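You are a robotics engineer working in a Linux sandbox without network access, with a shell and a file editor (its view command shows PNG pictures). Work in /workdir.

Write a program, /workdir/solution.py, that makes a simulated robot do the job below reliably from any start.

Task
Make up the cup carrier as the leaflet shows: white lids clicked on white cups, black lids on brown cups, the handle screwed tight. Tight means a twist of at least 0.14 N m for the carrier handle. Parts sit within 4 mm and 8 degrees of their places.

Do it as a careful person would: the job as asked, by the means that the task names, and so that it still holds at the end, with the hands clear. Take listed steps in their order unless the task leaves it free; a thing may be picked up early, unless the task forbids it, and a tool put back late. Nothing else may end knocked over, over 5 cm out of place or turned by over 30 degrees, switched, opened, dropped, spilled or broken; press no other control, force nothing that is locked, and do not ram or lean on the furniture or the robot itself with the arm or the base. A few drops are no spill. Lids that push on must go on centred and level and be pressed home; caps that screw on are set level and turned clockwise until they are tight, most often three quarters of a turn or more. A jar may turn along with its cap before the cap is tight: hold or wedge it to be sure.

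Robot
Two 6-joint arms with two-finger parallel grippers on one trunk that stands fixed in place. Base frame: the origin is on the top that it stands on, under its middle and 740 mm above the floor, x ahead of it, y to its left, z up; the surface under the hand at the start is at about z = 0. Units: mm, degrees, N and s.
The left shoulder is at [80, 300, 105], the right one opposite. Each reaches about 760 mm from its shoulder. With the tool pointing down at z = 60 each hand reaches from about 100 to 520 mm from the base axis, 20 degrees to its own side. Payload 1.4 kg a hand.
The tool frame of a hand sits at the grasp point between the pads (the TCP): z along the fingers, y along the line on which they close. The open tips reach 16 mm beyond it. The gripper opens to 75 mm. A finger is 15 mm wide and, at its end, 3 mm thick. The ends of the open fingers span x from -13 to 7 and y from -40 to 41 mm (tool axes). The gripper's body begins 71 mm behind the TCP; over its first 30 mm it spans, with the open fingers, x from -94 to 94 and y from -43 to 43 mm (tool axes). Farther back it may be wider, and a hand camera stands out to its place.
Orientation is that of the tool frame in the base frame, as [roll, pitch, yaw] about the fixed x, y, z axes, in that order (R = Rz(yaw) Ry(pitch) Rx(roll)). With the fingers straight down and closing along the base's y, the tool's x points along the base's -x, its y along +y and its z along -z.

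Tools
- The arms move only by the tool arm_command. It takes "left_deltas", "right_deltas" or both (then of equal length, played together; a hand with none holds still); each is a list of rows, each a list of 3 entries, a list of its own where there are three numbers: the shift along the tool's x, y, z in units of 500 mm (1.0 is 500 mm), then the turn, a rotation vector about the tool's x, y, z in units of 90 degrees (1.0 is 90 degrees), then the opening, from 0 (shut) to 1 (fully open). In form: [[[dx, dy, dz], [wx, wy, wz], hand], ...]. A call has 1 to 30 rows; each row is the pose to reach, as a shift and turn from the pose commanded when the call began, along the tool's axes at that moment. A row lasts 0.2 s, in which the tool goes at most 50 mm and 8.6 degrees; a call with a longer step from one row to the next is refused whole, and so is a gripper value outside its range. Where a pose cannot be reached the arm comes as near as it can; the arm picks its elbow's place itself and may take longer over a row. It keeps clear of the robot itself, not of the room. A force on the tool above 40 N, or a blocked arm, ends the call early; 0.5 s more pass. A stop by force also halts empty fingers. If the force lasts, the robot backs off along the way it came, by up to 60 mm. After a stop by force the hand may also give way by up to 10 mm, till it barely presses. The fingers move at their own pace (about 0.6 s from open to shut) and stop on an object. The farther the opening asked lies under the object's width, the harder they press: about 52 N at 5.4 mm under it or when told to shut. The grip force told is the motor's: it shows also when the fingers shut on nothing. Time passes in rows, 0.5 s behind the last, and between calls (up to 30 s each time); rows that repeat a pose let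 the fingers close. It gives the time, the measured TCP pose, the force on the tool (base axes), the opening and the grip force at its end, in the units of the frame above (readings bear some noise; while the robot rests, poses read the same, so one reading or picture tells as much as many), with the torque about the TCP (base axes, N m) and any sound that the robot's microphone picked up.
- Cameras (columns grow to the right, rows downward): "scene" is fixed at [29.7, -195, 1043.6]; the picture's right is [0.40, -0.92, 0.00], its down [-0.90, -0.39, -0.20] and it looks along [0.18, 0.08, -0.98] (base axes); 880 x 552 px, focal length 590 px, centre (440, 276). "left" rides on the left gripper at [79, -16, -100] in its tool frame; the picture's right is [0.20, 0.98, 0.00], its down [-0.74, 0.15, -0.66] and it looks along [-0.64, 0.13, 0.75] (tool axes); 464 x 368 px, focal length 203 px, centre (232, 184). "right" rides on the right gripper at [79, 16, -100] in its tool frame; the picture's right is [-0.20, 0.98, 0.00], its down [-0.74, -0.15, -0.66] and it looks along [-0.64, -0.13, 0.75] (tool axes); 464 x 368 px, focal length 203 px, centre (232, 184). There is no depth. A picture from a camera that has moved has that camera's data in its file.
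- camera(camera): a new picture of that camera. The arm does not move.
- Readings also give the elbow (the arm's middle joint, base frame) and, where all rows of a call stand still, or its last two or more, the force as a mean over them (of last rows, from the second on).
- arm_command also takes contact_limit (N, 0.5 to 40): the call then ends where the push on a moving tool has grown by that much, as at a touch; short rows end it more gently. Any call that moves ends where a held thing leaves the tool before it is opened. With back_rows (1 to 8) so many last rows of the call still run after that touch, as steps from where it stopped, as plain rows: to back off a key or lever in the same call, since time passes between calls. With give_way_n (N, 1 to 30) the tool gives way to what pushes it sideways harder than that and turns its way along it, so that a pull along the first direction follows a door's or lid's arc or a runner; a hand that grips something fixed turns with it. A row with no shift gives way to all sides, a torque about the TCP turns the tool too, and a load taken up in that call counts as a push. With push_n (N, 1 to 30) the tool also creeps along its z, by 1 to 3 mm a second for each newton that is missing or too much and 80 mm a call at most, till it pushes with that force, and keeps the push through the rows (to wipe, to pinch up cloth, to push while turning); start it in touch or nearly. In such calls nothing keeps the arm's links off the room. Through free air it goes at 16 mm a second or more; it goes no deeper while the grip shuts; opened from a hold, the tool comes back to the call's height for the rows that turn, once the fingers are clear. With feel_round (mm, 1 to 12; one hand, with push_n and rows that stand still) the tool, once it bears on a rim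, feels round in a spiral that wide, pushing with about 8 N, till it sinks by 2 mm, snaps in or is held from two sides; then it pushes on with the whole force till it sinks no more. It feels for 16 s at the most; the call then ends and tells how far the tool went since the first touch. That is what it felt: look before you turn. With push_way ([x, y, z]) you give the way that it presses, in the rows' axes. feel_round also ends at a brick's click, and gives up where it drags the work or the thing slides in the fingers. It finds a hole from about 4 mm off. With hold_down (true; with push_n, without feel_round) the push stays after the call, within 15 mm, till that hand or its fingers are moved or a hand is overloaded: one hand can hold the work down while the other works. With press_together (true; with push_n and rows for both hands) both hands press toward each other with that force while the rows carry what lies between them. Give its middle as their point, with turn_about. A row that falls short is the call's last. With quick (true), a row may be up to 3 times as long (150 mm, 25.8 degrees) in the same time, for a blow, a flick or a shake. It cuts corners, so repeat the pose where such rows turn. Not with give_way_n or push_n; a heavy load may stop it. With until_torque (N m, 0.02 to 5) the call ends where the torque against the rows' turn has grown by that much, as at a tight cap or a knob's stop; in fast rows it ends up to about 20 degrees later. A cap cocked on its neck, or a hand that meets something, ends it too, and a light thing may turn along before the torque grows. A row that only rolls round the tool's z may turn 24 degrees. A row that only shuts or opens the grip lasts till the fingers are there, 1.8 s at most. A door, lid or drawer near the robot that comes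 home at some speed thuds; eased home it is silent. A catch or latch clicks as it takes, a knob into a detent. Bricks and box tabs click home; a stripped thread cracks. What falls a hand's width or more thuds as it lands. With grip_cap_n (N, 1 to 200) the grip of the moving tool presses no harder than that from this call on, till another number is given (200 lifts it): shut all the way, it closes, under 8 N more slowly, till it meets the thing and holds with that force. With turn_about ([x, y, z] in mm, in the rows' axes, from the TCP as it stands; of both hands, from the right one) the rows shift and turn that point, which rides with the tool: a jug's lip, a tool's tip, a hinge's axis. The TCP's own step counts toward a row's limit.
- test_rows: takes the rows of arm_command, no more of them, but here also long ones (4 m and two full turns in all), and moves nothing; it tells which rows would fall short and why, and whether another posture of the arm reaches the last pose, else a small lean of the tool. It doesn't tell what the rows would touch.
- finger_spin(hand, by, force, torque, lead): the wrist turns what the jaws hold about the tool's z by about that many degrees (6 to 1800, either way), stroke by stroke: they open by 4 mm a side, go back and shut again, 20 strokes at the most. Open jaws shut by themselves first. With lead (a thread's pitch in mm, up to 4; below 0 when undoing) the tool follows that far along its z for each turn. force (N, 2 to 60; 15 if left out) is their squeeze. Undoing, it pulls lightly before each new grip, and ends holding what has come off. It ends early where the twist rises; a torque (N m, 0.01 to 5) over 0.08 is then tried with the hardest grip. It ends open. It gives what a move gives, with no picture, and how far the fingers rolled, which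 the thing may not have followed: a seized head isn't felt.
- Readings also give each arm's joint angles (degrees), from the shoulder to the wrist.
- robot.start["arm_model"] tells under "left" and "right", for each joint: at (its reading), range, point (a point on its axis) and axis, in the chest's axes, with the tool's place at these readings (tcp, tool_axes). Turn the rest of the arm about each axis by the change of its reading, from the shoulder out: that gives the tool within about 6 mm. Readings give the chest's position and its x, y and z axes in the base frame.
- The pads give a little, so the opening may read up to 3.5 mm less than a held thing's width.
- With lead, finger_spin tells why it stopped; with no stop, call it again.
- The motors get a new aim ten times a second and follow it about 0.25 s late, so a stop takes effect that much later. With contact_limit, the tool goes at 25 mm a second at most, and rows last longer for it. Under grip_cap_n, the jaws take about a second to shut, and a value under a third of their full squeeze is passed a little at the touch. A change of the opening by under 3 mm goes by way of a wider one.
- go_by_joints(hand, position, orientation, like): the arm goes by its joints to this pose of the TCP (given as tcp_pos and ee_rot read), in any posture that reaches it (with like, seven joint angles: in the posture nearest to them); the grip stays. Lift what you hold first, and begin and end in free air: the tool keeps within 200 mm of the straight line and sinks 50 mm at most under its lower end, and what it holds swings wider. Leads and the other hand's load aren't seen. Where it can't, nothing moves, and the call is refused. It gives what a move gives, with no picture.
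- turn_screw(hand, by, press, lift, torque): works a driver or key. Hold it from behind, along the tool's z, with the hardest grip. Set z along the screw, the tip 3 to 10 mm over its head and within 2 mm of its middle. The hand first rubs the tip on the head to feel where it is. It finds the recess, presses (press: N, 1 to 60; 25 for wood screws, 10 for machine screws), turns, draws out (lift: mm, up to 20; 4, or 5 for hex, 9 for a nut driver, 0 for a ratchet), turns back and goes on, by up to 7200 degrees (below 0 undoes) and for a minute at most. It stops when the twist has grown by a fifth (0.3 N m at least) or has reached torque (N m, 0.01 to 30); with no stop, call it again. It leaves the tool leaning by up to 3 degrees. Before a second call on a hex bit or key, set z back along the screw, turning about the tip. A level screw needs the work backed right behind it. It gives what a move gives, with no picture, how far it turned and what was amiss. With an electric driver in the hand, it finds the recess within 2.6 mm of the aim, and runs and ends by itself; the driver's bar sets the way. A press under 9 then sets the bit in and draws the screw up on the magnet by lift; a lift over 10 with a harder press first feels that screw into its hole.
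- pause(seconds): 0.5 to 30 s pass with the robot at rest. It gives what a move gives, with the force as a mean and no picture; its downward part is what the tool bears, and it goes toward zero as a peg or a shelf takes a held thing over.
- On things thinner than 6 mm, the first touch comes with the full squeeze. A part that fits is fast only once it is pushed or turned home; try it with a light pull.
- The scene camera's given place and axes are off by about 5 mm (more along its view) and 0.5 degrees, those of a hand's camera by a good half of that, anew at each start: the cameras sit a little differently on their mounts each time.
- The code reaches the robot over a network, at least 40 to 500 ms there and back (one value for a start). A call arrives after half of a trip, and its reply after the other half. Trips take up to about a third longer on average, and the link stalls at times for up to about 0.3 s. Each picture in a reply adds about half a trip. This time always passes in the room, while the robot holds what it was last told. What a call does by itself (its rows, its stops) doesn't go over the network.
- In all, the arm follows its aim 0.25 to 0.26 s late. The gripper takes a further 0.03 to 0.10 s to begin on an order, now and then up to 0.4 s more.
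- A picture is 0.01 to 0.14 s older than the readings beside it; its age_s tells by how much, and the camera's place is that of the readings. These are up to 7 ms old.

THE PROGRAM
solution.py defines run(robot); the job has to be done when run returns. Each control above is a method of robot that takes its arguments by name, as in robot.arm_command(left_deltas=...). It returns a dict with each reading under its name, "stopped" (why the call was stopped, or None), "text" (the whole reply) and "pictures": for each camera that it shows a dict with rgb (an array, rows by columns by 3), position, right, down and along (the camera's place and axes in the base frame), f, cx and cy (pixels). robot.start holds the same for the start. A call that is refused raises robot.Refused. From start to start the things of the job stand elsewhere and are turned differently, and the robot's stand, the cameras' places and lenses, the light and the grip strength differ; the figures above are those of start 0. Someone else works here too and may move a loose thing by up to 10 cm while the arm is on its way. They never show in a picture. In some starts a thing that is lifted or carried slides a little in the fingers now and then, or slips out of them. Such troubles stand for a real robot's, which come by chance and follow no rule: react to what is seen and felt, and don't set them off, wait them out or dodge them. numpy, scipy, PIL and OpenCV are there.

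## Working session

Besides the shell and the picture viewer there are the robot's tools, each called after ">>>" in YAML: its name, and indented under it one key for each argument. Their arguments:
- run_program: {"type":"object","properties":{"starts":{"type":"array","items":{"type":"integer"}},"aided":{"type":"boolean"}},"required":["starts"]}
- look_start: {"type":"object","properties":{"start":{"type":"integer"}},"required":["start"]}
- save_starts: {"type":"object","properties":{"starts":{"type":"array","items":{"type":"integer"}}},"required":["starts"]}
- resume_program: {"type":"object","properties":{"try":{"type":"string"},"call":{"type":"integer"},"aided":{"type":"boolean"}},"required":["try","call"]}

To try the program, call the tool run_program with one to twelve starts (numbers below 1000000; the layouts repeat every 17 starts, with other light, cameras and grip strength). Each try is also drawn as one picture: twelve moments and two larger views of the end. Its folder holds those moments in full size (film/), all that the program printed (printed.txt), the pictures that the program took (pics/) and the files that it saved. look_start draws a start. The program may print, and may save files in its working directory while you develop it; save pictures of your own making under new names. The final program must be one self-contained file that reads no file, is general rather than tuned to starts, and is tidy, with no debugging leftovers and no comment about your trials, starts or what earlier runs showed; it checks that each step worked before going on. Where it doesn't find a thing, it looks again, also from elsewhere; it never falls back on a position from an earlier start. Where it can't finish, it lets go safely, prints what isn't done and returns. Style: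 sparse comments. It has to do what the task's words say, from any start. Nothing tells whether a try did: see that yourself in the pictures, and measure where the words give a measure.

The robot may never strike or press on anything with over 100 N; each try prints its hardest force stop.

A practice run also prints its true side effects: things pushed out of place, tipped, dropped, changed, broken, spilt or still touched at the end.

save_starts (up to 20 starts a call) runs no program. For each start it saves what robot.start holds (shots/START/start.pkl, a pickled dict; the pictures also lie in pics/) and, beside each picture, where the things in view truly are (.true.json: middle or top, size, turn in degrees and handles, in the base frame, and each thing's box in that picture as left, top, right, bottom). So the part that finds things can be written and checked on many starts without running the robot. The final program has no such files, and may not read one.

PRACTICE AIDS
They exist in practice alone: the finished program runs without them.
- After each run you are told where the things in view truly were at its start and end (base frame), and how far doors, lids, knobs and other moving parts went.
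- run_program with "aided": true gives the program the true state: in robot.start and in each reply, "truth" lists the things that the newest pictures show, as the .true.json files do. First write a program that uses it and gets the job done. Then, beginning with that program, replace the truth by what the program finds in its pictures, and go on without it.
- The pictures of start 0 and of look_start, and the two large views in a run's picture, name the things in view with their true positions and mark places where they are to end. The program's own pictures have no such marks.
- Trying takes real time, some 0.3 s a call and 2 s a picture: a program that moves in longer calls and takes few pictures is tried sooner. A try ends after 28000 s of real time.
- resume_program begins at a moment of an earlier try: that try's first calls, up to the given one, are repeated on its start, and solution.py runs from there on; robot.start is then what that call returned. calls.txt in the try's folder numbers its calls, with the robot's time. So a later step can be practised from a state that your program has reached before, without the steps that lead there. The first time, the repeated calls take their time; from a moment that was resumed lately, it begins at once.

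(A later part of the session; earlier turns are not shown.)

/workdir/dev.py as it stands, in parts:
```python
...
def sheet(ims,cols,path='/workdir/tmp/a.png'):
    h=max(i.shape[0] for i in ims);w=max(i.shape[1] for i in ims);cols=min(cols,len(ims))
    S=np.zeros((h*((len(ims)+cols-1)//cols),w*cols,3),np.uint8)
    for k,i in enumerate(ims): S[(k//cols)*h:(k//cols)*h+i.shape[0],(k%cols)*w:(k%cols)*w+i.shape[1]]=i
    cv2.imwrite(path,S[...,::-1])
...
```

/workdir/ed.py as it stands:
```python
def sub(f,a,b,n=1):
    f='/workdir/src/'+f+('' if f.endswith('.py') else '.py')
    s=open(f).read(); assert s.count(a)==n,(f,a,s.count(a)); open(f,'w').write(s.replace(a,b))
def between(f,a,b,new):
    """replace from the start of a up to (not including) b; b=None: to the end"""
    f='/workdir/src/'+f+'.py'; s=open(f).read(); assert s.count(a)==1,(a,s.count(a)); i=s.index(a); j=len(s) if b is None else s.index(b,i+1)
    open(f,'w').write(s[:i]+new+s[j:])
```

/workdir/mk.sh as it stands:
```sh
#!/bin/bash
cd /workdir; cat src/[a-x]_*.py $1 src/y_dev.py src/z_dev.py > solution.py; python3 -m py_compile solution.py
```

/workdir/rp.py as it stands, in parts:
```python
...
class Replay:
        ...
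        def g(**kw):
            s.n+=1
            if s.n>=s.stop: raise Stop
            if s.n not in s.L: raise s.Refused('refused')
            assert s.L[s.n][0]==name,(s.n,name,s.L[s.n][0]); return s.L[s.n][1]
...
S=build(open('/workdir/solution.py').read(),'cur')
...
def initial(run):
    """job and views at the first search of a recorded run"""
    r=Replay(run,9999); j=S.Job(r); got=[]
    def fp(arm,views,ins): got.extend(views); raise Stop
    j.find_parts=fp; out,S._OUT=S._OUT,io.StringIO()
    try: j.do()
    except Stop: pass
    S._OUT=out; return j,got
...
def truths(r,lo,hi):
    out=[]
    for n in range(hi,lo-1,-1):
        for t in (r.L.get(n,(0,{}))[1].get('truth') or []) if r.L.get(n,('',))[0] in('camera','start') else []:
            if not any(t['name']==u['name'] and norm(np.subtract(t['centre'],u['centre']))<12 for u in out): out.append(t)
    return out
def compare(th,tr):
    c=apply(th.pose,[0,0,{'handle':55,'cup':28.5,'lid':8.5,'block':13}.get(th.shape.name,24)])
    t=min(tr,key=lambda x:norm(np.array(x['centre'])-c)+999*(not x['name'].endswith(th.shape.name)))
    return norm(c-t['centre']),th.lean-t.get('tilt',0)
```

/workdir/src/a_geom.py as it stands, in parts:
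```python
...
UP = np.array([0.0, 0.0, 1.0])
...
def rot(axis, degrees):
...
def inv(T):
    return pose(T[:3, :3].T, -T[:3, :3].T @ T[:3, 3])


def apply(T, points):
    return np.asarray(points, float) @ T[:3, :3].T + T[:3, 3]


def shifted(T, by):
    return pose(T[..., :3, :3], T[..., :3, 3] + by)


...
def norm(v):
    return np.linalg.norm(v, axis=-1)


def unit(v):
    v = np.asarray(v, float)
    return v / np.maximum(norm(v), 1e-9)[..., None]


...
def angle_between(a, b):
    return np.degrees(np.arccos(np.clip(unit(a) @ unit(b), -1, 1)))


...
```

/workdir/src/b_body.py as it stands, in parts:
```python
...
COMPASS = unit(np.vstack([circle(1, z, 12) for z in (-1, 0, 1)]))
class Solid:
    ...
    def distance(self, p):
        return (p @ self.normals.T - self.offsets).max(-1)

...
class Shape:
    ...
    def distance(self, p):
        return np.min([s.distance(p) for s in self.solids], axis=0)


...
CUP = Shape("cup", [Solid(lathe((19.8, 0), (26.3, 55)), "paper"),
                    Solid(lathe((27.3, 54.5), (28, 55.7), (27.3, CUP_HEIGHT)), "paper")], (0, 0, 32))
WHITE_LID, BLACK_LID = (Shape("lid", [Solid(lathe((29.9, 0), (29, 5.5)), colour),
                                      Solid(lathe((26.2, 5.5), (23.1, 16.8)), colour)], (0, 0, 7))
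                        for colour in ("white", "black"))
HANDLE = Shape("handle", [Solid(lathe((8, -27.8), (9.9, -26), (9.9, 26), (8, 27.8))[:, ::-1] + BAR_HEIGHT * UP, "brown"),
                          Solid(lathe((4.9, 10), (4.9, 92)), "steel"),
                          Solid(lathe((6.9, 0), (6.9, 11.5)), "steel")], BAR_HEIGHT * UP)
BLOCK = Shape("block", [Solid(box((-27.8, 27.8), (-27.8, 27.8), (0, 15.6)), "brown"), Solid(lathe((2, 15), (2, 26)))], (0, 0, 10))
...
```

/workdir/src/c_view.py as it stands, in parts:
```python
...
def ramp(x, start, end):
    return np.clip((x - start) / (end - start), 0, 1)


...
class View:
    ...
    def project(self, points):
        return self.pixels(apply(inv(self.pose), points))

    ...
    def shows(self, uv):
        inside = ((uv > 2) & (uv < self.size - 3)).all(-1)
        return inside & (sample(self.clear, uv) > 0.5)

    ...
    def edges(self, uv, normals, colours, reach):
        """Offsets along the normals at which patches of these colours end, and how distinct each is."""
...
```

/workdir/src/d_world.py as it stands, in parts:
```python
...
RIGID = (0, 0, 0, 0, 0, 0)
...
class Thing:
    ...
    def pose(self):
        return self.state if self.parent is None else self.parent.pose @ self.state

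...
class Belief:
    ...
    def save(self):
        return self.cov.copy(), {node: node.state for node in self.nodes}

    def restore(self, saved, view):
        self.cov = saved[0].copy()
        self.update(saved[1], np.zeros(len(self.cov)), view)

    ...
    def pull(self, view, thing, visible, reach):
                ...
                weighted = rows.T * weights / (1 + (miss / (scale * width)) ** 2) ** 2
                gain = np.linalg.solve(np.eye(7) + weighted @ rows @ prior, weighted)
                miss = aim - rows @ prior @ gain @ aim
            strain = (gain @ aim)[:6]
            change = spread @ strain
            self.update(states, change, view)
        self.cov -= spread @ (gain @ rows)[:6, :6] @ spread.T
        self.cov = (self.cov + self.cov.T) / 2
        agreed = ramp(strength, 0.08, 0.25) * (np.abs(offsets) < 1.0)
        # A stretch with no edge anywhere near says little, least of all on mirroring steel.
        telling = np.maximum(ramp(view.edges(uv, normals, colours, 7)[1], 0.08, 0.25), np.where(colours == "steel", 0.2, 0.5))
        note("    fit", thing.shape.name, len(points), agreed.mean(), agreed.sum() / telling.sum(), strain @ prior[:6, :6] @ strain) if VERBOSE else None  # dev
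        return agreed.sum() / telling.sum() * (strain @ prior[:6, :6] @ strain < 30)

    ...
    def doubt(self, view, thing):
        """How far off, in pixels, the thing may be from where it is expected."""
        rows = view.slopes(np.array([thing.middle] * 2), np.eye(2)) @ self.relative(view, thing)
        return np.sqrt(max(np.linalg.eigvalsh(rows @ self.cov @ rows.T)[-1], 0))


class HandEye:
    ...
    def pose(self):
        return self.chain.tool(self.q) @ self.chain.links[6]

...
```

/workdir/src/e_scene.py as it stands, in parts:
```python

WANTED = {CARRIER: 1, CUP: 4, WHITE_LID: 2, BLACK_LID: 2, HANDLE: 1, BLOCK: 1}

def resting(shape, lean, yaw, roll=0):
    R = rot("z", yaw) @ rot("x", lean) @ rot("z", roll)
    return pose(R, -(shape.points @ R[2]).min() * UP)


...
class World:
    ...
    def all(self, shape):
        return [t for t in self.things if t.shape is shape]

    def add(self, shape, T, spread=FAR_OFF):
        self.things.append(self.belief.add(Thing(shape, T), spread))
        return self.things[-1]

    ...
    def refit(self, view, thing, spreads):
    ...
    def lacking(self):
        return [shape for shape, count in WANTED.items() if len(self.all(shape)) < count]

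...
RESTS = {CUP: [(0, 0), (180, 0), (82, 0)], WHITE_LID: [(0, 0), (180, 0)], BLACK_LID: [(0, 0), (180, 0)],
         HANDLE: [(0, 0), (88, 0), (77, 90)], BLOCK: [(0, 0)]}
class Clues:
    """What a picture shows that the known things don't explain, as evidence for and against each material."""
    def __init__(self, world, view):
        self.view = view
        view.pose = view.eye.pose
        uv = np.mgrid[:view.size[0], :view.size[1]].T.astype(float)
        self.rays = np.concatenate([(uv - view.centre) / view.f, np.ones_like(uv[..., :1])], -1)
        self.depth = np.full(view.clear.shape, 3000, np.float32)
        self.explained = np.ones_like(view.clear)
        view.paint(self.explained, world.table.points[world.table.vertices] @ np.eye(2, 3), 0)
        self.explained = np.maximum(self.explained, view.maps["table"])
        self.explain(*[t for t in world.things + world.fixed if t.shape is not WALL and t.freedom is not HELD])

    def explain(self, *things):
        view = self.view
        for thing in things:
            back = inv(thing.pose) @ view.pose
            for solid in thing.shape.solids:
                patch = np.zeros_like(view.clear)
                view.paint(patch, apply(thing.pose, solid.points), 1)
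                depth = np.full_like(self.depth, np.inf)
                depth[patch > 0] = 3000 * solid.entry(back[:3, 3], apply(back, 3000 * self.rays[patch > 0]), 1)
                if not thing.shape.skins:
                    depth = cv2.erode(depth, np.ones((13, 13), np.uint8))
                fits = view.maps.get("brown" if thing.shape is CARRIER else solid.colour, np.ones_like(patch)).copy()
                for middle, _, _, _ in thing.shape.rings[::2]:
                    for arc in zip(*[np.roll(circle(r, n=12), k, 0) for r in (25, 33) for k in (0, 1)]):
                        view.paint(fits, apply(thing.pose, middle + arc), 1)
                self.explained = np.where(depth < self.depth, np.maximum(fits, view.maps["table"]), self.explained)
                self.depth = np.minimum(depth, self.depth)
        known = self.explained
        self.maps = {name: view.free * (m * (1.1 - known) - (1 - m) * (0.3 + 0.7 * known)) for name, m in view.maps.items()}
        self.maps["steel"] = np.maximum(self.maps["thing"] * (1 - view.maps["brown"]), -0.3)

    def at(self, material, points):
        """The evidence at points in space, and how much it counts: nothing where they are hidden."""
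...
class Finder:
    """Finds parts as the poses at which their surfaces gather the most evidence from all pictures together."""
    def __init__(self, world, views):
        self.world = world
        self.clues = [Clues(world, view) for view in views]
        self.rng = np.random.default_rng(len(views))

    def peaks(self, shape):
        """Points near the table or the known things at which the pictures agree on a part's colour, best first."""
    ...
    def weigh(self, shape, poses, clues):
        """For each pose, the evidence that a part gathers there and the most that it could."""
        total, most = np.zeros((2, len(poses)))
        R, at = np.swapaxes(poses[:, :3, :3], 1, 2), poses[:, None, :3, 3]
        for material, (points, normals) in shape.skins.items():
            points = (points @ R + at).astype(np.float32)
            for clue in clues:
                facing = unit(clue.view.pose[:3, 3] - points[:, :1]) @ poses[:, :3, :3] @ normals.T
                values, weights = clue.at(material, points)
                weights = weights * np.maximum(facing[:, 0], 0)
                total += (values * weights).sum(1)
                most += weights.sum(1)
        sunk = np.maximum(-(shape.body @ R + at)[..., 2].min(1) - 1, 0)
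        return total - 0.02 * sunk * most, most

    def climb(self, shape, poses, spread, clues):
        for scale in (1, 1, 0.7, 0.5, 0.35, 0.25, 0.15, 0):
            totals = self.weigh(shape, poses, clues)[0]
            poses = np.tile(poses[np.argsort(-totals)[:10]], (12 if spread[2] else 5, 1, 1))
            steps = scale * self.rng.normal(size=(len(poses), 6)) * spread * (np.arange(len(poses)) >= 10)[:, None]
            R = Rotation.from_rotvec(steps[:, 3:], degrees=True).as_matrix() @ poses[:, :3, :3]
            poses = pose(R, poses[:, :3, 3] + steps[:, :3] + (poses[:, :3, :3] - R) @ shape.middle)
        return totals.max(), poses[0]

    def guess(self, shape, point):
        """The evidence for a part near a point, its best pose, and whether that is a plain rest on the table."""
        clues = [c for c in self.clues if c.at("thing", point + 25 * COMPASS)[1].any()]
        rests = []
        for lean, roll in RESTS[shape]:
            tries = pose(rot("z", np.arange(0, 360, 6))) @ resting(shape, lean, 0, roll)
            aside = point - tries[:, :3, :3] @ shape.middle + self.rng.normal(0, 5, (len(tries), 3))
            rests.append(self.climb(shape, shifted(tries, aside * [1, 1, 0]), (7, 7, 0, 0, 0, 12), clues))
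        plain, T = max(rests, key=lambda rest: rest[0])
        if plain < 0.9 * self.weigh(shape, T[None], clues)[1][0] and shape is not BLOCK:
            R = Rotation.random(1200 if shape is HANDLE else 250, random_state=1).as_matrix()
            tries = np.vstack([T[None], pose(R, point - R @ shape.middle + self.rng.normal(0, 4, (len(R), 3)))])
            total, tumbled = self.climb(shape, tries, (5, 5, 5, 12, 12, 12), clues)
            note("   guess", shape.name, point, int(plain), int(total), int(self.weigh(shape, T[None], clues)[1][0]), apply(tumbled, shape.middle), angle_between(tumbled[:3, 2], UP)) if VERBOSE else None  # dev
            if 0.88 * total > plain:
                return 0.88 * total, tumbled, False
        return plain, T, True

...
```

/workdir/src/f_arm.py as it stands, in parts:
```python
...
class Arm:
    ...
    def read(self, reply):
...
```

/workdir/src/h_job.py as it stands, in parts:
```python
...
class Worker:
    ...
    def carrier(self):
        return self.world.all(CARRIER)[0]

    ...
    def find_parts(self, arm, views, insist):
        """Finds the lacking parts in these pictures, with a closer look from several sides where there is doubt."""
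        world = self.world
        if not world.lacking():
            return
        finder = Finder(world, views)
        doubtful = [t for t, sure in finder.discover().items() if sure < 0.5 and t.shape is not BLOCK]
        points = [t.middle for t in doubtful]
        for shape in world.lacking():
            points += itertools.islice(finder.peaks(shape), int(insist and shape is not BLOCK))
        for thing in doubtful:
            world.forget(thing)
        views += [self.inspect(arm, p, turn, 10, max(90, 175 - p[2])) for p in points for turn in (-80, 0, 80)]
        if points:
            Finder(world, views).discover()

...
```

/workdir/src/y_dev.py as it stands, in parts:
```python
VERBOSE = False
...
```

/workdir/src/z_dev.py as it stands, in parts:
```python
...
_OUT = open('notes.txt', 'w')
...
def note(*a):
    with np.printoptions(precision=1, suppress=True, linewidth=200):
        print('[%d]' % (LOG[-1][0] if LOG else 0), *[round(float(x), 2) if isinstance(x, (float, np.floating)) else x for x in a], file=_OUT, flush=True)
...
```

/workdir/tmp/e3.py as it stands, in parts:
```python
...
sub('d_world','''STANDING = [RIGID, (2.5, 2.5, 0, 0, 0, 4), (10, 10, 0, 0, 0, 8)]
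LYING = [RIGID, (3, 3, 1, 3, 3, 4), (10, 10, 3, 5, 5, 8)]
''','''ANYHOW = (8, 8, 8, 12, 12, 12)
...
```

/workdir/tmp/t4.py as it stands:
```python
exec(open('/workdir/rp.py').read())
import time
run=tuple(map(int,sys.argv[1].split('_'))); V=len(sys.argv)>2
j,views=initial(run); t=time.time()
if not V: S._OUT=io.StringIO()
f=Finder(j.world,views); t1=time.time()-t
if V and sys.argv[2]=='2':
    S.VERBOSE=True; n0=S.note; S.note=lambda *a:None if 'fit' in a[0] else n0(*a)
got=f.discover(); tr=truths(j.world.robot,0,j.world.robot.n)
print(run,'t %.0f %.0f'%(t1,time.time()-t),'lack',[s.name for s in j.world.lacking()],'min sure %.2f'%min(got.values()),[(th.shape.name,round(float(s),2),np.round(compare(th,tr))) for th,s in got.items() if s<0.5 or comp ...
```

View /workdir/tmp/a.png

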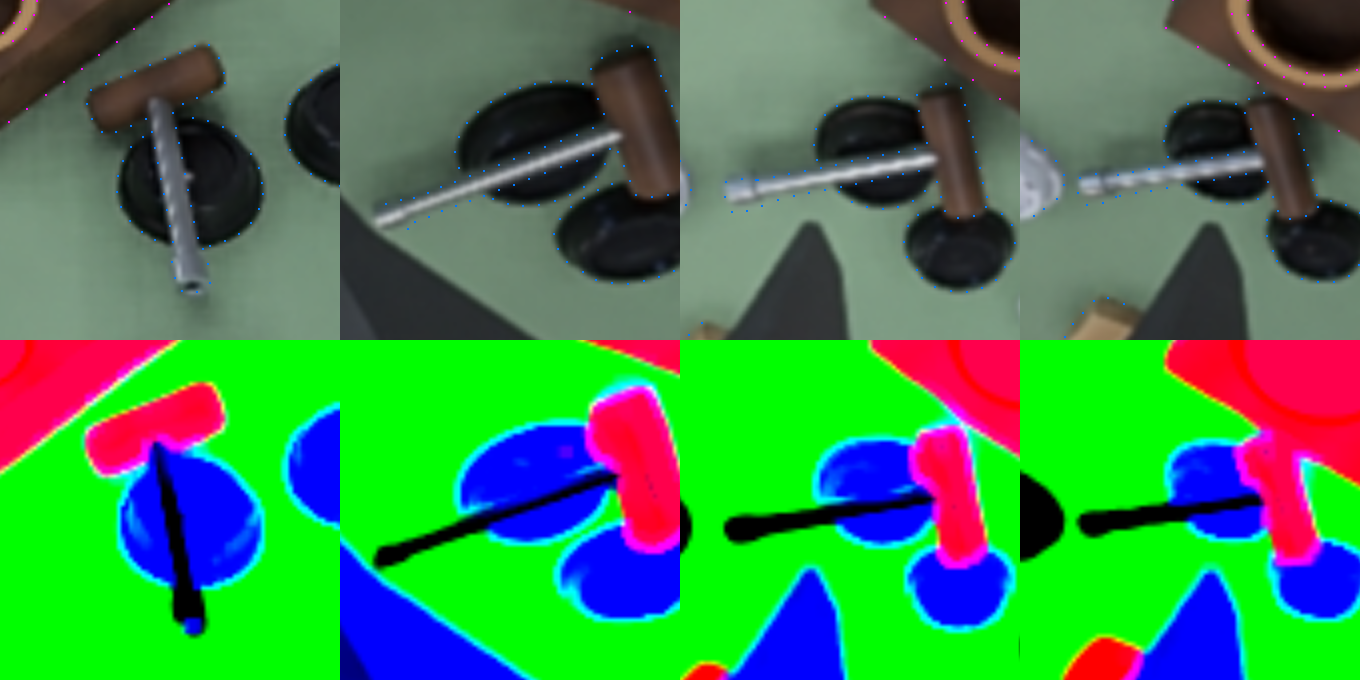

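```bash
cd /workdir; cat > tmp/e7.py <<'E'
import sys; sys.path.insert(0,'/workdir')
from ed import *
sub('d_world','''        agreed = ramp(strength, 0.08, 0.25) * (np.abs(offsets) < 1.0)
        # A stretch with no edge anywhere near says little, least of all on mirroring steel.
        telling = np.maximum(ramp(view.edges(uv, normals, colours, 7)[1], 0.08, 0.25), np.where(colours == "steel", 0.2, 0.5))
''','''        # Mirroring steel looks thinner than it is, and a stretch with no edge anywhere near says little.
        steel = colours == "steel"
        agreed = ramp(strength, 0.08, 0.25) * (np.where(steel, offsets, np.abs(offsets)) < 1.0)
        telling = np.maximum(ramp(view.edges(uv, normals, colours, 7)[1], 0.08, 0.25), np.where(steel, 0.2, 0.5))
''')
sub('d_world','LYING = [RIGID,','LYING = [(0.5, 0.5, 0.2, 0.3, 0.3, 0.5),')
E
python3 tmp/e7.py; ./mk.sh; export OMP_NUM_THREADS=1 OPENBLAS_NUM_THREADS=1; ls runs | grep -E "^01[5789]" | grep -v 018_start12 | sed 's/^0//; s/start//' | xargs -P2 -n1 sh -c 'python3 tmp/t4.py $0 2>&1 | tail -1'
```

```text
(15, 1) t 1 15 lack ['handle'] min sure 0.59 []
(15, 11) t 1 15 lack [] min sure 0.00 [('handle', 0.0, array([6., 8.])), ('cup', 0.46, array([5., 0.]))]
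(15, 3) t 1 15 lack ['handle'] min sure 0.39 [('lid', 0.51, array([  5., 180.])), ('block', 0.39, array([66.,  0.]))]
(15, 2) t 1 16 lack [] min sure 0.00 [('cup', 0.94, array([13.,  0.])), ('cup', 0.94, array([13.,  0.])), ('cup', 0.5, array([15.,  0.])), ('cup', 0.77, array([15.,  0.])), ('handle', 0.0, array([26., 34.])), ('lid', 0.78, array([14.,  0.]))]
(15, 7) t 1 14 lack ['handle'] min sure 0.49 [('cup', 0.95, array([12.,  0.])), ('cup', 0.9, array([12.,  0.])), ('cup', 0.89, array([13.,  0.])), ('cup', 0.49, array([11.,  0.]))]
(15, 6) t 0 14 lack [] min sure 0.59 []
(17, 13) t 0 12 lack ['handle'] min sure 0.72 []
(17, 11) t 1 12 lack [] min sure 0.00 [('handle', 0.0, array([13., 14.])), ('block', 0.49, array([7., 0.])), ('cup', 0.46, array([5., 0.]))]
(17, 4) t 0 13 lack ['handle'] min sure 0.65 []
(17, 5) t 1 13 lack ['handle'] min sure 0.47 [('cup', 0.94, array([12.,  0.])), ('cup', 0.88, array([12.,  0.])), ('cup', 0.47, array([13.,  0.]))]
(17, 7) t 1 14 lack ['handle'] min sure 0.47 [('cup', 0.88, array([13.,  0.])), ('cup', 0.47, array([11.,  0.]))]
(17, 6) t 1 15 lack [] min sure 0.59 []
(18, 10) t 0 17 lack [] min sure 0.00 [('handle', 0.0, array([35., 45.]))]
(18, 11) t 1 18 lack [] min sure 0.00 [('handle', 0.0, array([17., 20.])), ('cup', 0.44, array([4., 0.]))]
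(18, 13) t 0 13 lack [] min sure 0.00 [('handle', 0.0, array([ 53., 154.]))]
(18, 14) t 1 15 lack ['handle'] min sure 0.71 []
(18, 15) t 1 15 lack ['handle'] min sure 0.00 [('lid', 0.46, array([239., 180.])), ('cup', 0.0, array([320., 145.]))]
(18, 16) t 1 13 lack ['handle'] min sure 0.51 []
(18, 3) t 0 12 lack ['handle'] min sure 0.66 [('block', 0.76, array([65.,  0.]))]
(18, 4) t 1 15 lack ['handle'] min sure 0.67 []
(18, 6) t 0 15 lack [] min sure 0.61 []
(18, 8) t 1 15 lack [] min sure 0.45 [('cup', 0.99, array([13.,  0.])), ('cup', 1.02, array([13.,  0.])), ('handle', 0.45, array([11.,  0.]))]
(18, 9) t 0 16 lack [] min sure 0.00 [('handle', 0.0, array([28., 36.]))]
(19, 11) t 1 17 lack [] min sure 0.00 [('handle', 0.0, array([19., 18.])), ('cup', 0.46, array([5., 0.]))]
(19, 12) t 1 16 lack ['cup', 'handle'] min sure 0.63 []
(19, 23) t 0 15 lack [] min sure 0.68 []
(19, 28) t 1 17 lack [] min sure 0.00 [('handle', 0.0, array([4., 2.]))]
(19, 6) t 0 14 lack [] min sure 0.62 []
```

```bash
cd /workdir; export OMP_NUM_THREADS=1; (python3 tmp/t4.py 18_14 2 | grep -E "handle" | head -16 | cut -c1-140) & (python3 tmp/t4.py 18_15 2 | grep -E "found" | cut -c1-140 > tmp/o2; python3 tmp/t4.py 19_12 2 | grep -E "(cand|found) cup" | head -14 | cut -c1-140 >> tmp/o2) ; wait; cat tmp/o2
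```

```text
[0]    guess handle [251. -71.  40.] 3327 3999 5926 [250.2 -64.2  27.4] 116.17
[0]    guess handle [251. -44.  10.] 3333 4068 6067 [254.3 -44.8  11.5] 172.87
[0]    guess handle [107. -44.  40.] 1878 2379 3442 [111.8 -33.3  27.3] 113.67
[0]    guess handle [ 98. -17.  10.] 1785 2153 3384 [114.5 -29.8  22.9] 121.0
[0]    guess handle [ 611. -458.   10.] 1801 1861 4005 [ 605.  -445.7   12.2] 89.57
[0]    guess handle [ 611. -413.   30.] 1505 1540 1999 [ 626.2 -416.4   10.3] 107.86
[0]    guess handle [ 647. -431.   10.] 1503 1547 2002 [ 628.7 -416.4    9.5] 111.3
[0]    guess handle [ 494. -314.  100.] 692 1424 2428 [ 514.9 -312.3   88.7] 56.06
[0]    guess handle [ 530. -314.   80.] 750 1175 2260 [ 515.9 -311.6   90.9] 63.79
[0]    guess handle [224. -89.  70.] 2287 3919 5337 [252.4 -64.2  28.4] 110.81
[0]    guess handle [ 98. -80. 100.] 1330 2333 3071 [114.5 -35.3  30.1] 108.74
[0]    guess handle [ 611. -449.  100.] 1498 1502 2757 [ 607.1 -442.3   11.1] 89.58
[0]    guess handle [ 575. -431.   30.] 1792 1894 3833 [ 602.7 -446.7   15.5] 88.71
[0]    cand handle [254.3 -44.8  11.5] 172 False 3580 -249 -0.08
[0]    cand handle [250.2 -64.2  27.4] 116 False 3519 -331 -0.09
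[0]    cand handle [252.4 -64.2  28.4] 110 False 3449 -392 -0.11
[0]   found cup [ 268.2 -249.1   32. ] 0 True 0.92 sssss
[0]   found cup [ 296.6 -105.3   31.9] 0 True 1.0 sssss
[0]   found cup [254.4  46.   32. ] 0 True 0.97 sssss
[0]   found cup [ 156.7 -165.1   25. ] 180 True 1.06 mmm
[0]   found lid [ 308.9 -343.4    6.9] 0 True 0.72 sssss
[0]   found lid [ 573.7 -286.6    7.1] 0 True 1.03 sssss
[0]   found lid [ 152.3 -167.6    9.8] 179 True 0.92 sm
[0]   found block [ 614.7 -426.9   10. ] 0 True 1.09 ss
[0]   found cup [ 507.5 -463.9   36.4] 136 False 0.56 smmm
[0]   found cup [ 511.9 -465.3   35.2] 145 False 0.52 smmsm
[0]   found lid [ 655.1 -329.5    6.9] 0 True 0.6 ssss
[0]    cand cup [199.3 -61.8  32. ] 0 True 11423 11423 1.0
[0]   found cup [197.5 -64.7  32. ] 0 True 1.0 sssss
[0]    cand cup [199.6 -62.1  32. ] 0 True 11421 550 0.06
[0]    cand cup [ 81.3 -90.4  32. ] 0 True 6978 6984 1.06
[0]   found cup [ 81.3 -92.4  32. ] 0 True 1.06 sss
[0]    cand cup [ 215.4 -263.4   25. ] 180 True 5406 -921 -0.11
[0]    cand cup [155.8  28.6  32. ] 0 True 5238 5205 0.99
[0]   found cup [155.   25.5  32. ] 0 True 0.99 sss
[0]    cand cup [155.9  28.8  32. ] 0 True 5199 218 0.06
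[0]    cand cup [ 211.7 -265.    25. ] 180 True 4887 -797 -0.1
[0]    cand cup [ 144.7 -163.7   25. ] 180 True 4365 4294 0.99
[0]   found cup [ 144.7 -163.7   25. ] 180 True 0.99 mm
[0]    cand cup [ 476.2 -306.    24.4] 82 True 4330 -526 -0.07
[0]    cand cup [ 474.5 -306.1   24.4] 82 True 4321 -520 -0.07
```

```bash
cd /workdir; cat > tmp/e8.py <<'E'
import sys; sys.path.insert(0,'/workdir')
from ed import *
sub('e_scene','''        self.world = world
        self.clues = [Clues(world, view) for view in views]
''','''        self.world, self.views = world, views
        self.clues, self.found = [], {}
''')
between('e_scene','    def guess(self',None,'''    def guesses(self, shape, point, tumbled):
        """The best poses of a part near a point: one for each way to rest on the table, and one at any angle."""
        clues = [c for c in self.clues if c.at("thing", point + 25 * COMPASS)[1].any()]
        rests = []
        for lean, roll in RESTS[shape]:
            tries = pose(rot("z", np.arange(0, 360, 6))) @ resting(shape, lean, 0, roll)
            aside = point - tries[:, :3, :3] @ shape.middle + self.rng.normal(0, 5, (len(tries), 3))
            total, T = self.climb(shape, shifted(tries, aside * [1, 1, 0]), (7, 7, 0, 0, 0, 12), clues)
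            rests.append(T)
            yield total * (0.94 if lean else 1), shape, T, True
        if tumbled and shape is not BLOCK:
            R = Rotation.random(1500 if shape is HANDLE else 300, random_state=1).as_matrix()
            tries = np.vstack([rests, pose(R, point - R @ shape.middle + self.rng.normal(0, 4, (len(R), 3)))])
            for half in (tries[:, 2, 2] > 0, tries[:, 2, 2] < 0.3):
                total, T = self.climb(shape, tries[half], (5, 5, 5, 12, 12, 12), clues)
                yield 0.85 * total, shape, T, False

    def try_out(self, shapes, least, tumbled):
        """Takes the best guesses at these parts whose outlines the pictures bear out."""
        world = self.world
        self.clues = [Clues(world, view) for view in self.views]
        guesses = [guess for shape in shapes
                   for point in itertools.islice(self.peaks(shape), 2 + 2 * (WANTED[shape] - len(world.all(shape))))
                   for guess in self.guesses(shape, point, tumbled)]
        for _, shape, T, plain in sorted(guesses, key=lambda guess: -guess[0]):
            total, most = np.ravel(self.weigh(shape, T[None], self.clues))
            note("   cand", shape.name, apply(T, shape.middle), int(angle_between(T[:3, 2], UP)), plain, int(_), int(total), total / (most + 1)) if VERBOSE and total > 0.2 * most else None  # dev
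            if shape not in world.lacking() or total < least * most + 200:
                continue
            thing = world.add(shape, T, (4, 4, 0.15, 0.15, 0.15, 5) if plain else (3, 3, 3, 4, 4, 4))
            before, verdicts = world.belief.save(), []
            for view in self.views:
                view.pose = view.eye.pose
                verdicts.append(world.refit(view, thing, [RIGID]))
            note("  found", shape.name, thing.middle, int(thing.lean), plain, total / most, "".join(v[0] for v in verdicts if v != "hidden"))  # dev
            if verdicts.count("seen") > verdicts.count("missed") * (1 - total / most / 2) + 2 * verdicts.count("gone"):
                thing.credit = 2
                self.found[thing] = plain and total > 0.5 * most and verdicts.count("seen") > verdicts.count("missed") + 1
            else:
                world.things.remove(thing)
                world.belief.restore(before, self.views[0])
            for clue in self.clues:
                clue.explain(*self.found.keys() & {thing})

    def discover(self):
        """Adds the parts that are lacking and to be seen; returns those of them that are in doubt."""
        for shape in self.world.lacking():
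            self.try_out([shape], 0.7, False)
        if self.world.lacking():
            self.try_out(self.world.lacking(), 0.25, True)
        return [thing for thing, sure in self.found.items() if not sure and thing.shape is not BLOCK]
''')
sub('e_scene','''        self.view = view
        view.pose = view.eye.pose
''','''        self.view, view.pose = view, view.eye.pose
''')
sub('e_scene','''        view = self.view
        for thing in things:''','''        view = self.view
        view.pose = view.eye.pose
        for thing in things:''')
sub('e_scene','''                most += weights.sum(1)''','''                most += weights.sum(1) * (0.3 if material == "steel" else 1)''')
sub('e_scene','HANDLE: 1, BLOCK: 1}','BLOCK: 1, HANDLE: 1}')
sub('h_job','[t for t, sure in finder.discover().items() if sure < 0.5 and t.shape is not BLOCK]','finder.discover()')
E
python3 tmp/e8.py; ./mk.sh; cat > tmp/t4.py <<'E'
exec(open('/workdir/rp.py').read())
import time
run=tuple(map(int,sys.argv[1].split('_'))); V=len(sys.argv)>2
j,views=initial(run); t=time.time()
if not V: S._OUT=io.StringIO()
f=Finder(j.world,views)
if V and sys.argv[2]=='2':
    S.VERBOSE=True; n0=S.note; S.note=lambda *a:None if 'fit' in a[0] else n0(*a)
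got=f.discover(); tr=truths(j.world.robot,0,j.world.robot.n)
print(run,'t %.0f'%(time.time()-t),'lack',[s.name for s in j.world.lacking()],[(th.shape.name,bool(s),np.round(compare(th,tr)).tolist()) for th,s in f.found.items() if th.shape is not BLOCK and (not s or compare(th,tr)[0]>17 or abs(compare(th,tr)[1])>4)], '' if V else [l.split(']')[-1] for l in S._OUT.getvalue().split('\n') if 'found handle' in l])
E
cat > tmp/all4.sh <<'E'
export OMP_NUM_THREADS=1 OPENBLAS_NUM_THREADS=1; ls /workdir/runs | grep -E "^${1:-01[5789]}" | grep -v 018_start12 | sed 's/^0//; s/start//' | xargs -P2 -n1 sh -c 'python3 /workdir/tmp/t4.py $0 2>&1 | tail -1'
E
bash tmp/all4.sh
```

```text
(15, 11) t 20 lack [] [('handle', False, [15.0, -13.0]), ('cup', False, [4.0, 0.0])] [' 88 True 1.18 smmm', ' 76 True 0.87 ssmm']
(15, 1) t 20 lack [] [] [' 0 True 0.58 ss']
(15, 3) t 20 lack [] [] [' 0 True 0.54 ssss']
(15, 2) t 22 lack [] [('cup', False, [14.0, 0.0])] [' 0 True 0.53 sssss']
(15, 6) t 13 lack [] [] [' 87 True 1.0 sssss']
(15, 7) t 17 lack [] [('cup', False, [12.0, 0.0]), ('lid', False, [12.0, 0.0])] [' 0 True 0.64 sss']
(17, 11) t 19 lack [] [('handle', False, [18.0, -2.0]), ('cup', False, [5.0, 0.0])] [' 88 True 1.16 smm']
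(17, 13) t 16 lack [] [('handle', False, [2.0, 0.0])] [' 0 True 0.74 s']
(17, 5) t 17 lack [] [('cup', False, [283.0, 180.0]), ('handle', False, [85.0, 154.0])] [' 153 False 0.76 ssss']
(17, 4) t 21 lack [] [('handle', False, [62.0, 89.0])] [' 87 True 0.77 mmmsm', ' 87 True 0.77 mmmsm', ' 88 False 0.69 ssss']
(17, 6) t 13 lack [] [] [' 87 True 0.99 sssss']
(17, 7) t 16 lack [] [('cup', False, [11.0, 0.0]), ('lid', False, [12.0, 0.0])] [' 0 True 0.6 sss']
(18, 10) t 16 lack [] [('handle', False, [26.0, 34.0])] [' 33 False 0.53 sssss']
(18, 11) t 26 lack [] [('handle', False, [5.0, -1.0]), ('cup', False, [5.0, 0.0])] [' 88 True 1.16 smmm', ' 76 True 0.82 mms', ' 88 False 1.36 ssss']
(18, 13) t 15 lack [] [('handle', False, [2.0, 0.0])] [' 0 True 0.74 s']
(18, 14) t 17 lack [] [('handle', False, [84.0, 144.0])] [' 143 False 0.88 ss']
(18, 15) t 21 lack [] [('handle', False, [21.0, 29.0])] [' 28 False 0.57 ssss']
(18, 16) t 15 lack [] [('cup', False, [1.0, 0.0]), ('cup', False, [335.0, 82.0]), ('handle', False, [105.0, 118.0])] [' 118 False 0.78 s']
(18, 3) t 17 lack [] [] [' 0 True 0.53 ssss']
(18, 4) t 15 lack [] [('handle', False, [536.0, 88.0]), ('cup', False, [5.0, 0.0])] [' 87 True 0.77 mmmss']
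(18, 6) t 17 lack [] [] [' 87 True 1.01 sssss']
(18, 8) t 21 lack [] [('handle', False, [89.0, 175.0])] [' 175 False 0.73 sssss']
(18, 9) t 21 lack [] [('handle', False, [30.0, 38.0])] [' 38 False 0.8 sssss']
(19, 11) t 21 lack [] [('handle', True, [17.0, -2.0]), ('cup', False, [5.0, 0.0])] [' 88 True 1.15 ssms']
(19, 12) t 20 lack [] [('handle', False, [89.0, 172.0])] [' 171 False 0.8 ss']
(19, 23) t 14 lack [] [] [' 87 True 1.14 sssss']
(19, 28) t 18 lack [] [('handle', False, [16.0, -2.0])] [' 87 True 1.09 smms']
(19, 6) t 13 lack [] [] [' 87 True 1.0 sssss']
```

```bash
cd /workdir; cat > tmp/t5.py <<'E'
exec(open('/workdir/rp.py').read())
ims=[];ms=[];out=[]
for run in ((18,14),(18,9),(19,12)):
    j,views=initial(run); S._OUT=io.StringIO(); f=Finder(j.world,views)
    for s in (CUP,WHITE_LID,BLACK_LID): f.try_out([s],.7,False)
    tr=truths(j.world.robot,0,j.world.robot.n); g=lambda n:next(t for t in tr if t['name']==n)
    c=np.array(g('carrier handle')['centre'])+(j.carrier.at-g('cup carrier')['centre'])*[1,1,0]
    ims=[];ms=[]
    for v in views:
        v.pose=v.eye.pose; u=v.project(c)
        if v.shows(u[None])[0] and apply(inv(v.pose),c)[2]>0:
            k=3; im=cv2.resize(v.rgb.astype(np.uint8),None,fx=k,fy=k); x,y=(u*k).astype(int); cr=lambda im:np.pad(im,((120,120),(120,120),(0,0)))[y:y+240,x:x+240]
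            L=np.log(v.rgb[...,1]+6); r=np.abs(L-ndimage.median_filter(L,13))
            ims.append(cr(im)); m=np.dstack([v.maps['thing'],ramp(r,.02,.1),0*L])*255; ms.append(cr(cv2.resize(m.astype(np.uint8),None,fx=k,fy=k)))
    z=[np.zeros((240,240,3),np.uint8)]*4
    out+=(ims+z)[:3]+(ms+z)[:3]
sheet(out,6)
E
python3 tmp/t5.py
```

```text
(no output)
```

View /workdir/tmp/a.png

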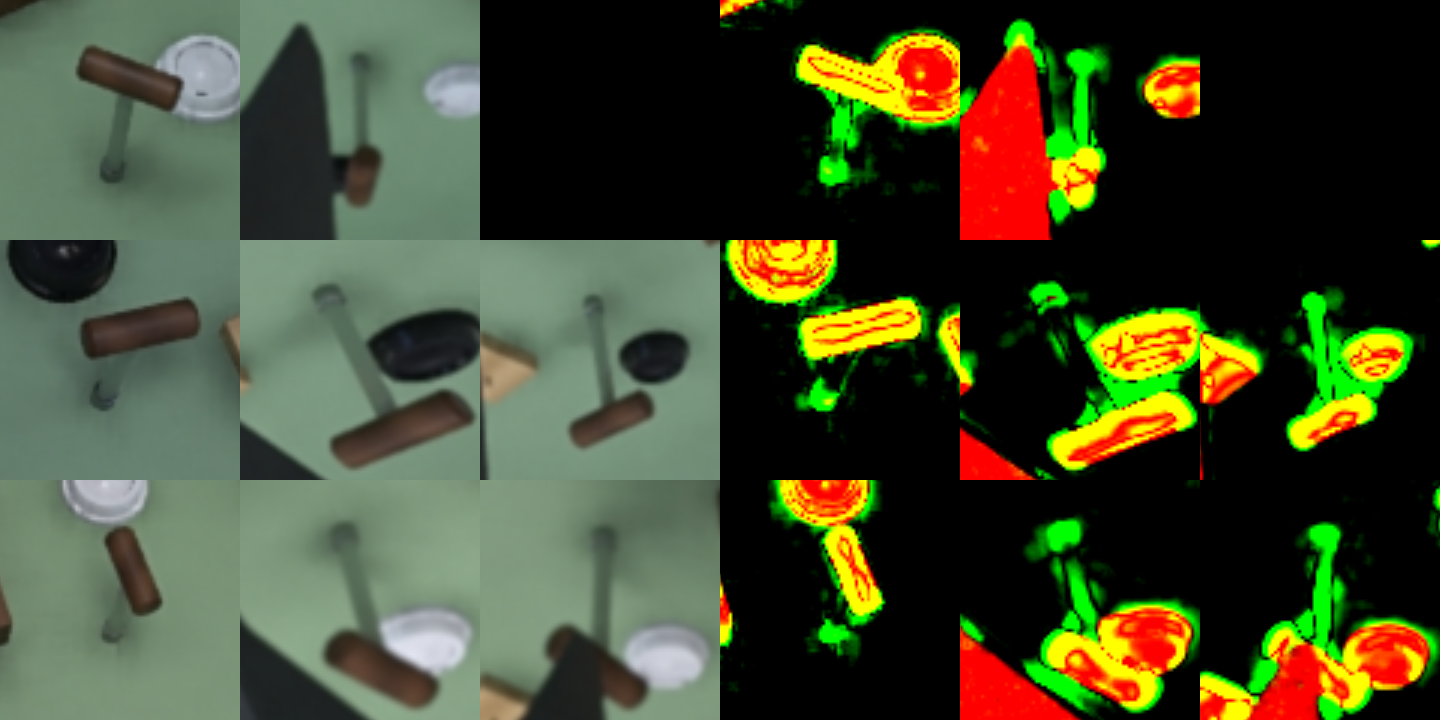

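```bash
cd /workdir; cat > tmp/e9.py <<'E'
import sys; sys.path.insert(0,'/workdir')
from ed import *
sub('e_scene','''np.maximum(self.maps["thing"] * (1 - view.maps["brown"]), -0.3)''','''np.maximum(self.maps["white"], -0.15)''')
between('e_scene','''        for material, (points, normals) in shape.skins''','    def climb','''        for material, (points, normals) in shape.skins.items():
            points = (points @ R + at).astype(np.float32)
            # Upright steel mirrors the table and can't be told from it.
            telling = norm(R[:, 2:, :2]) if material == "steel" else 1
            for clue in clues:
                facing = unit(clue.view.pose[:3, 3] - points.mean(1, keepdims=True)) @ poses[:, :3, :3] @ normals.T
                values, weights = clue.at(material, points)
                weights = weights * telling * np.maximum(facing[:, 0], 0)
                total += (values * weights).sum(1)
                most += weights.sum(1)
        body = shape.body @ R + at
        heavy = body[:, norm(shape.body - shape.middle) < 52][:, ::-2]
        near = [t for t in self.world.things + self.world.fixed if t.distance(heavy[0]).min() < 40]
        afloat = np.min([heavy[..., 2]] + [t.distance(heavy) for t in near], axis=(0, 2))
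        return total - most * (0.5 * ramp(afloat, 8, 30) + ramp(body[..., 2].min(1), -1, -40)), most

''')
sub('e_scene','for lean, roll in RESTS[shape]:','for lean, roll in RESTS[shape] if tumbled else [(0, 0)]:')
sub('e_scene','''            if verdicts.count("seen") > verdicts.count("missed") * (1 - total / most / 2) + 2 * verdicts.count("gone"):
                thing.credit = 2
                self.found[thing] = plain and total > 0.5 * most and verdicts.count("seen") > verdicts.count("missed") + 1
''','''            seen, missed = verdicts.count("seen"), verdicts.count("missed") + 3 * verdicts.count("gone")
            if seen + (shape is BLOCK) > missed * (1.1 - total / most / 2):
                thing.credit = 2
                self.found[thing] = plain and total > 0.5 * most and seen > 2 * missed + tumbled
''')
E
python3 tmp/e9.py; ./mk.sh; bash tmp/all4.sh
```

```text
(15, 1) t 19 lack [] [] [' 0 True 0.53 ss']
(15, 11) t 20 lack [] [('handle', False, [5.0, 0.0]), ('cup', False, [5.0, 0.0])] [' 90 False 0.68 ssss']
(15, 2) t 20 lack [] [('cup', False, [14.0, 0.0]), ('handle', False, [12.0, 0.0])] [' 0 True 0.4 sssss']
(15, 3) t 18 lack ['handle'] [] []
(15, 6) t 14 lack [] [] [' 87 True 0.66 sssss']
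(15, 7) t 14 lack [] [('handle', False, [12.0, 0.0])] [' 0 True 0.41 sss']
(17, 13) t 13 lack [] [('handle', False, [28.0, 101.0])] [' 101 False 0.51 s']
(17, 11) t 22 lack [] [('handle', False, [10.0, -2.0]), ('cup', False, [4.0, 0.0])] [' 88 False 0.67 ssss']
(17, 4) t 22 lack [] [('handle', False, [2.0, 0.0])] [' 0 True 0.39 ssss']
(17, 5) t 19 lack [] [('cup', False, [281.0, 0.0]), ('handle', False, [619.0, 88.0])] [' 88 True 0.47 mm', ' 88 False 0.53 ms']
(17, 6) t 19 lack [] [] [' 87 True 0.66 sssss']
(17, 7) t 17 lack [] [('handle', False, [11.0, 0.0])] [' 0 True 0.41 sss']
(18, 10) t 17 lack ['handle'] [] []
(18, 11) t 27 lack [] [('handle', False, [6.0, -1.0]), ('cup', False, [5.0, 0.0])] [' 88 False 0.69 ssss']
(18, 13) t 17 lack [] [('handle', False, [25.0, 103.0])] [' 103 False 0.53 s']
(18, 14) t 19 lack ['handle'] [] []
(18, 15) t 23 lack [] [('handle', False, [3.0, 0.0])] [' 0 True 0.41 ssss']
(18, 16) t 20 lack ['handle'] [] []
(18, 3) t 21 lack ['handle'] [] []
(18, 4) t 21 lack [] [('handle', False, [4.0, 0.0])] [' 0 True 0.4 ssss']
(18, 6) t 16 lack [] [] [' 87 True 0.66 sssss']
(18, 8) t 17 lack [] [('handle', False, [10.0, 0.0])] [' 0 True 0.43 sssss']
(18, 9) t 16 lack [] [('handle', False, [3.0, 0.0])] [' 0 True 0.48 sssss']
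(19, 11) t 22 lack [] [('handle', False, [9.0, -5.0]), ('cup', False, [5.0, 0.0])] [' 85 False 0.85 ssss']
(19, 12) t 17 lack [] [('handle', False, [3.0, 0.0])] [' 0 True 0.41 ssss']
(19, 23) t 15 lack [] [] [' 87 True 0.7 sssss']
(19, 28) t 20 lack [] [('handle', False, [4.0, 0.0])] [' 90 False 0.74 sssss']
(19, 6) t 17 lack [] [] [' 87 True 0.67 sssss']
```

```bash
cd /workdir; ls; wc -l src/*.py; cat mk.sh; ls tmp old
```

```text
__pycache__
cl.py
dev.py
ed.py
mk.sh
nt.sh
old
ov.py
pics
rp.py
runs
shots
solution.py
src
start0
tmp
tr.py
  197 src/a_geom.py
  107 src/b_body.py
  150 src/c_view.py
  179 src/d_world.py
  393 src/e_scene.py
  298 src/f_arm.py
  103 src/g_plan.py
  523 src/h_job.py
   36 src/y_dev.py
   34 src/z_dev.py
 2020 total
#!/bin/bash
cd /workdir; cat src/[a-x]_*.py $1 src/y_dev.py src/z_dev.py > solution.py; python3 -m py_compile solution.py
old:
a_geom.py
b_body.py
c_view.py
src_018
src_019
z_dev.py

tmp:
a.png
acc.py
all4.sh
ba2.py
e1.py
e2.py
e3.py
e4.py
e5.py
e6.py
e7.py
e8.py
e9.py
fing.py
g1.py
g2.py
g3.py
g4.py
g5.py
h1.py
k.py
k2.py
k3.py
k4.py
k5.py
lib0.py
m0.png
m1.png
m2.png
o2
off.py
poses.pkl
probe.pkl
prof.py
room0.pkl
room1.pkl
room10.pkl
room11.pkl
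room12.pkl
room13.pkl
room14.pkl
room15.pkl
room16.pkl
room2.pkl
room3.pkl
room4.pkl
room5.pkl
room6.pkl
room7.pkl
room8.pkl
room9.pkl
s1.py
s2.py
sq.py
st_15_11_153.pkl
st_15_11_184.pkl
st_15_2_340.pkl
st_15_7_30.pkl
t1.py
t2.py
t3.py
t4.py
t5.py
v1.py
```

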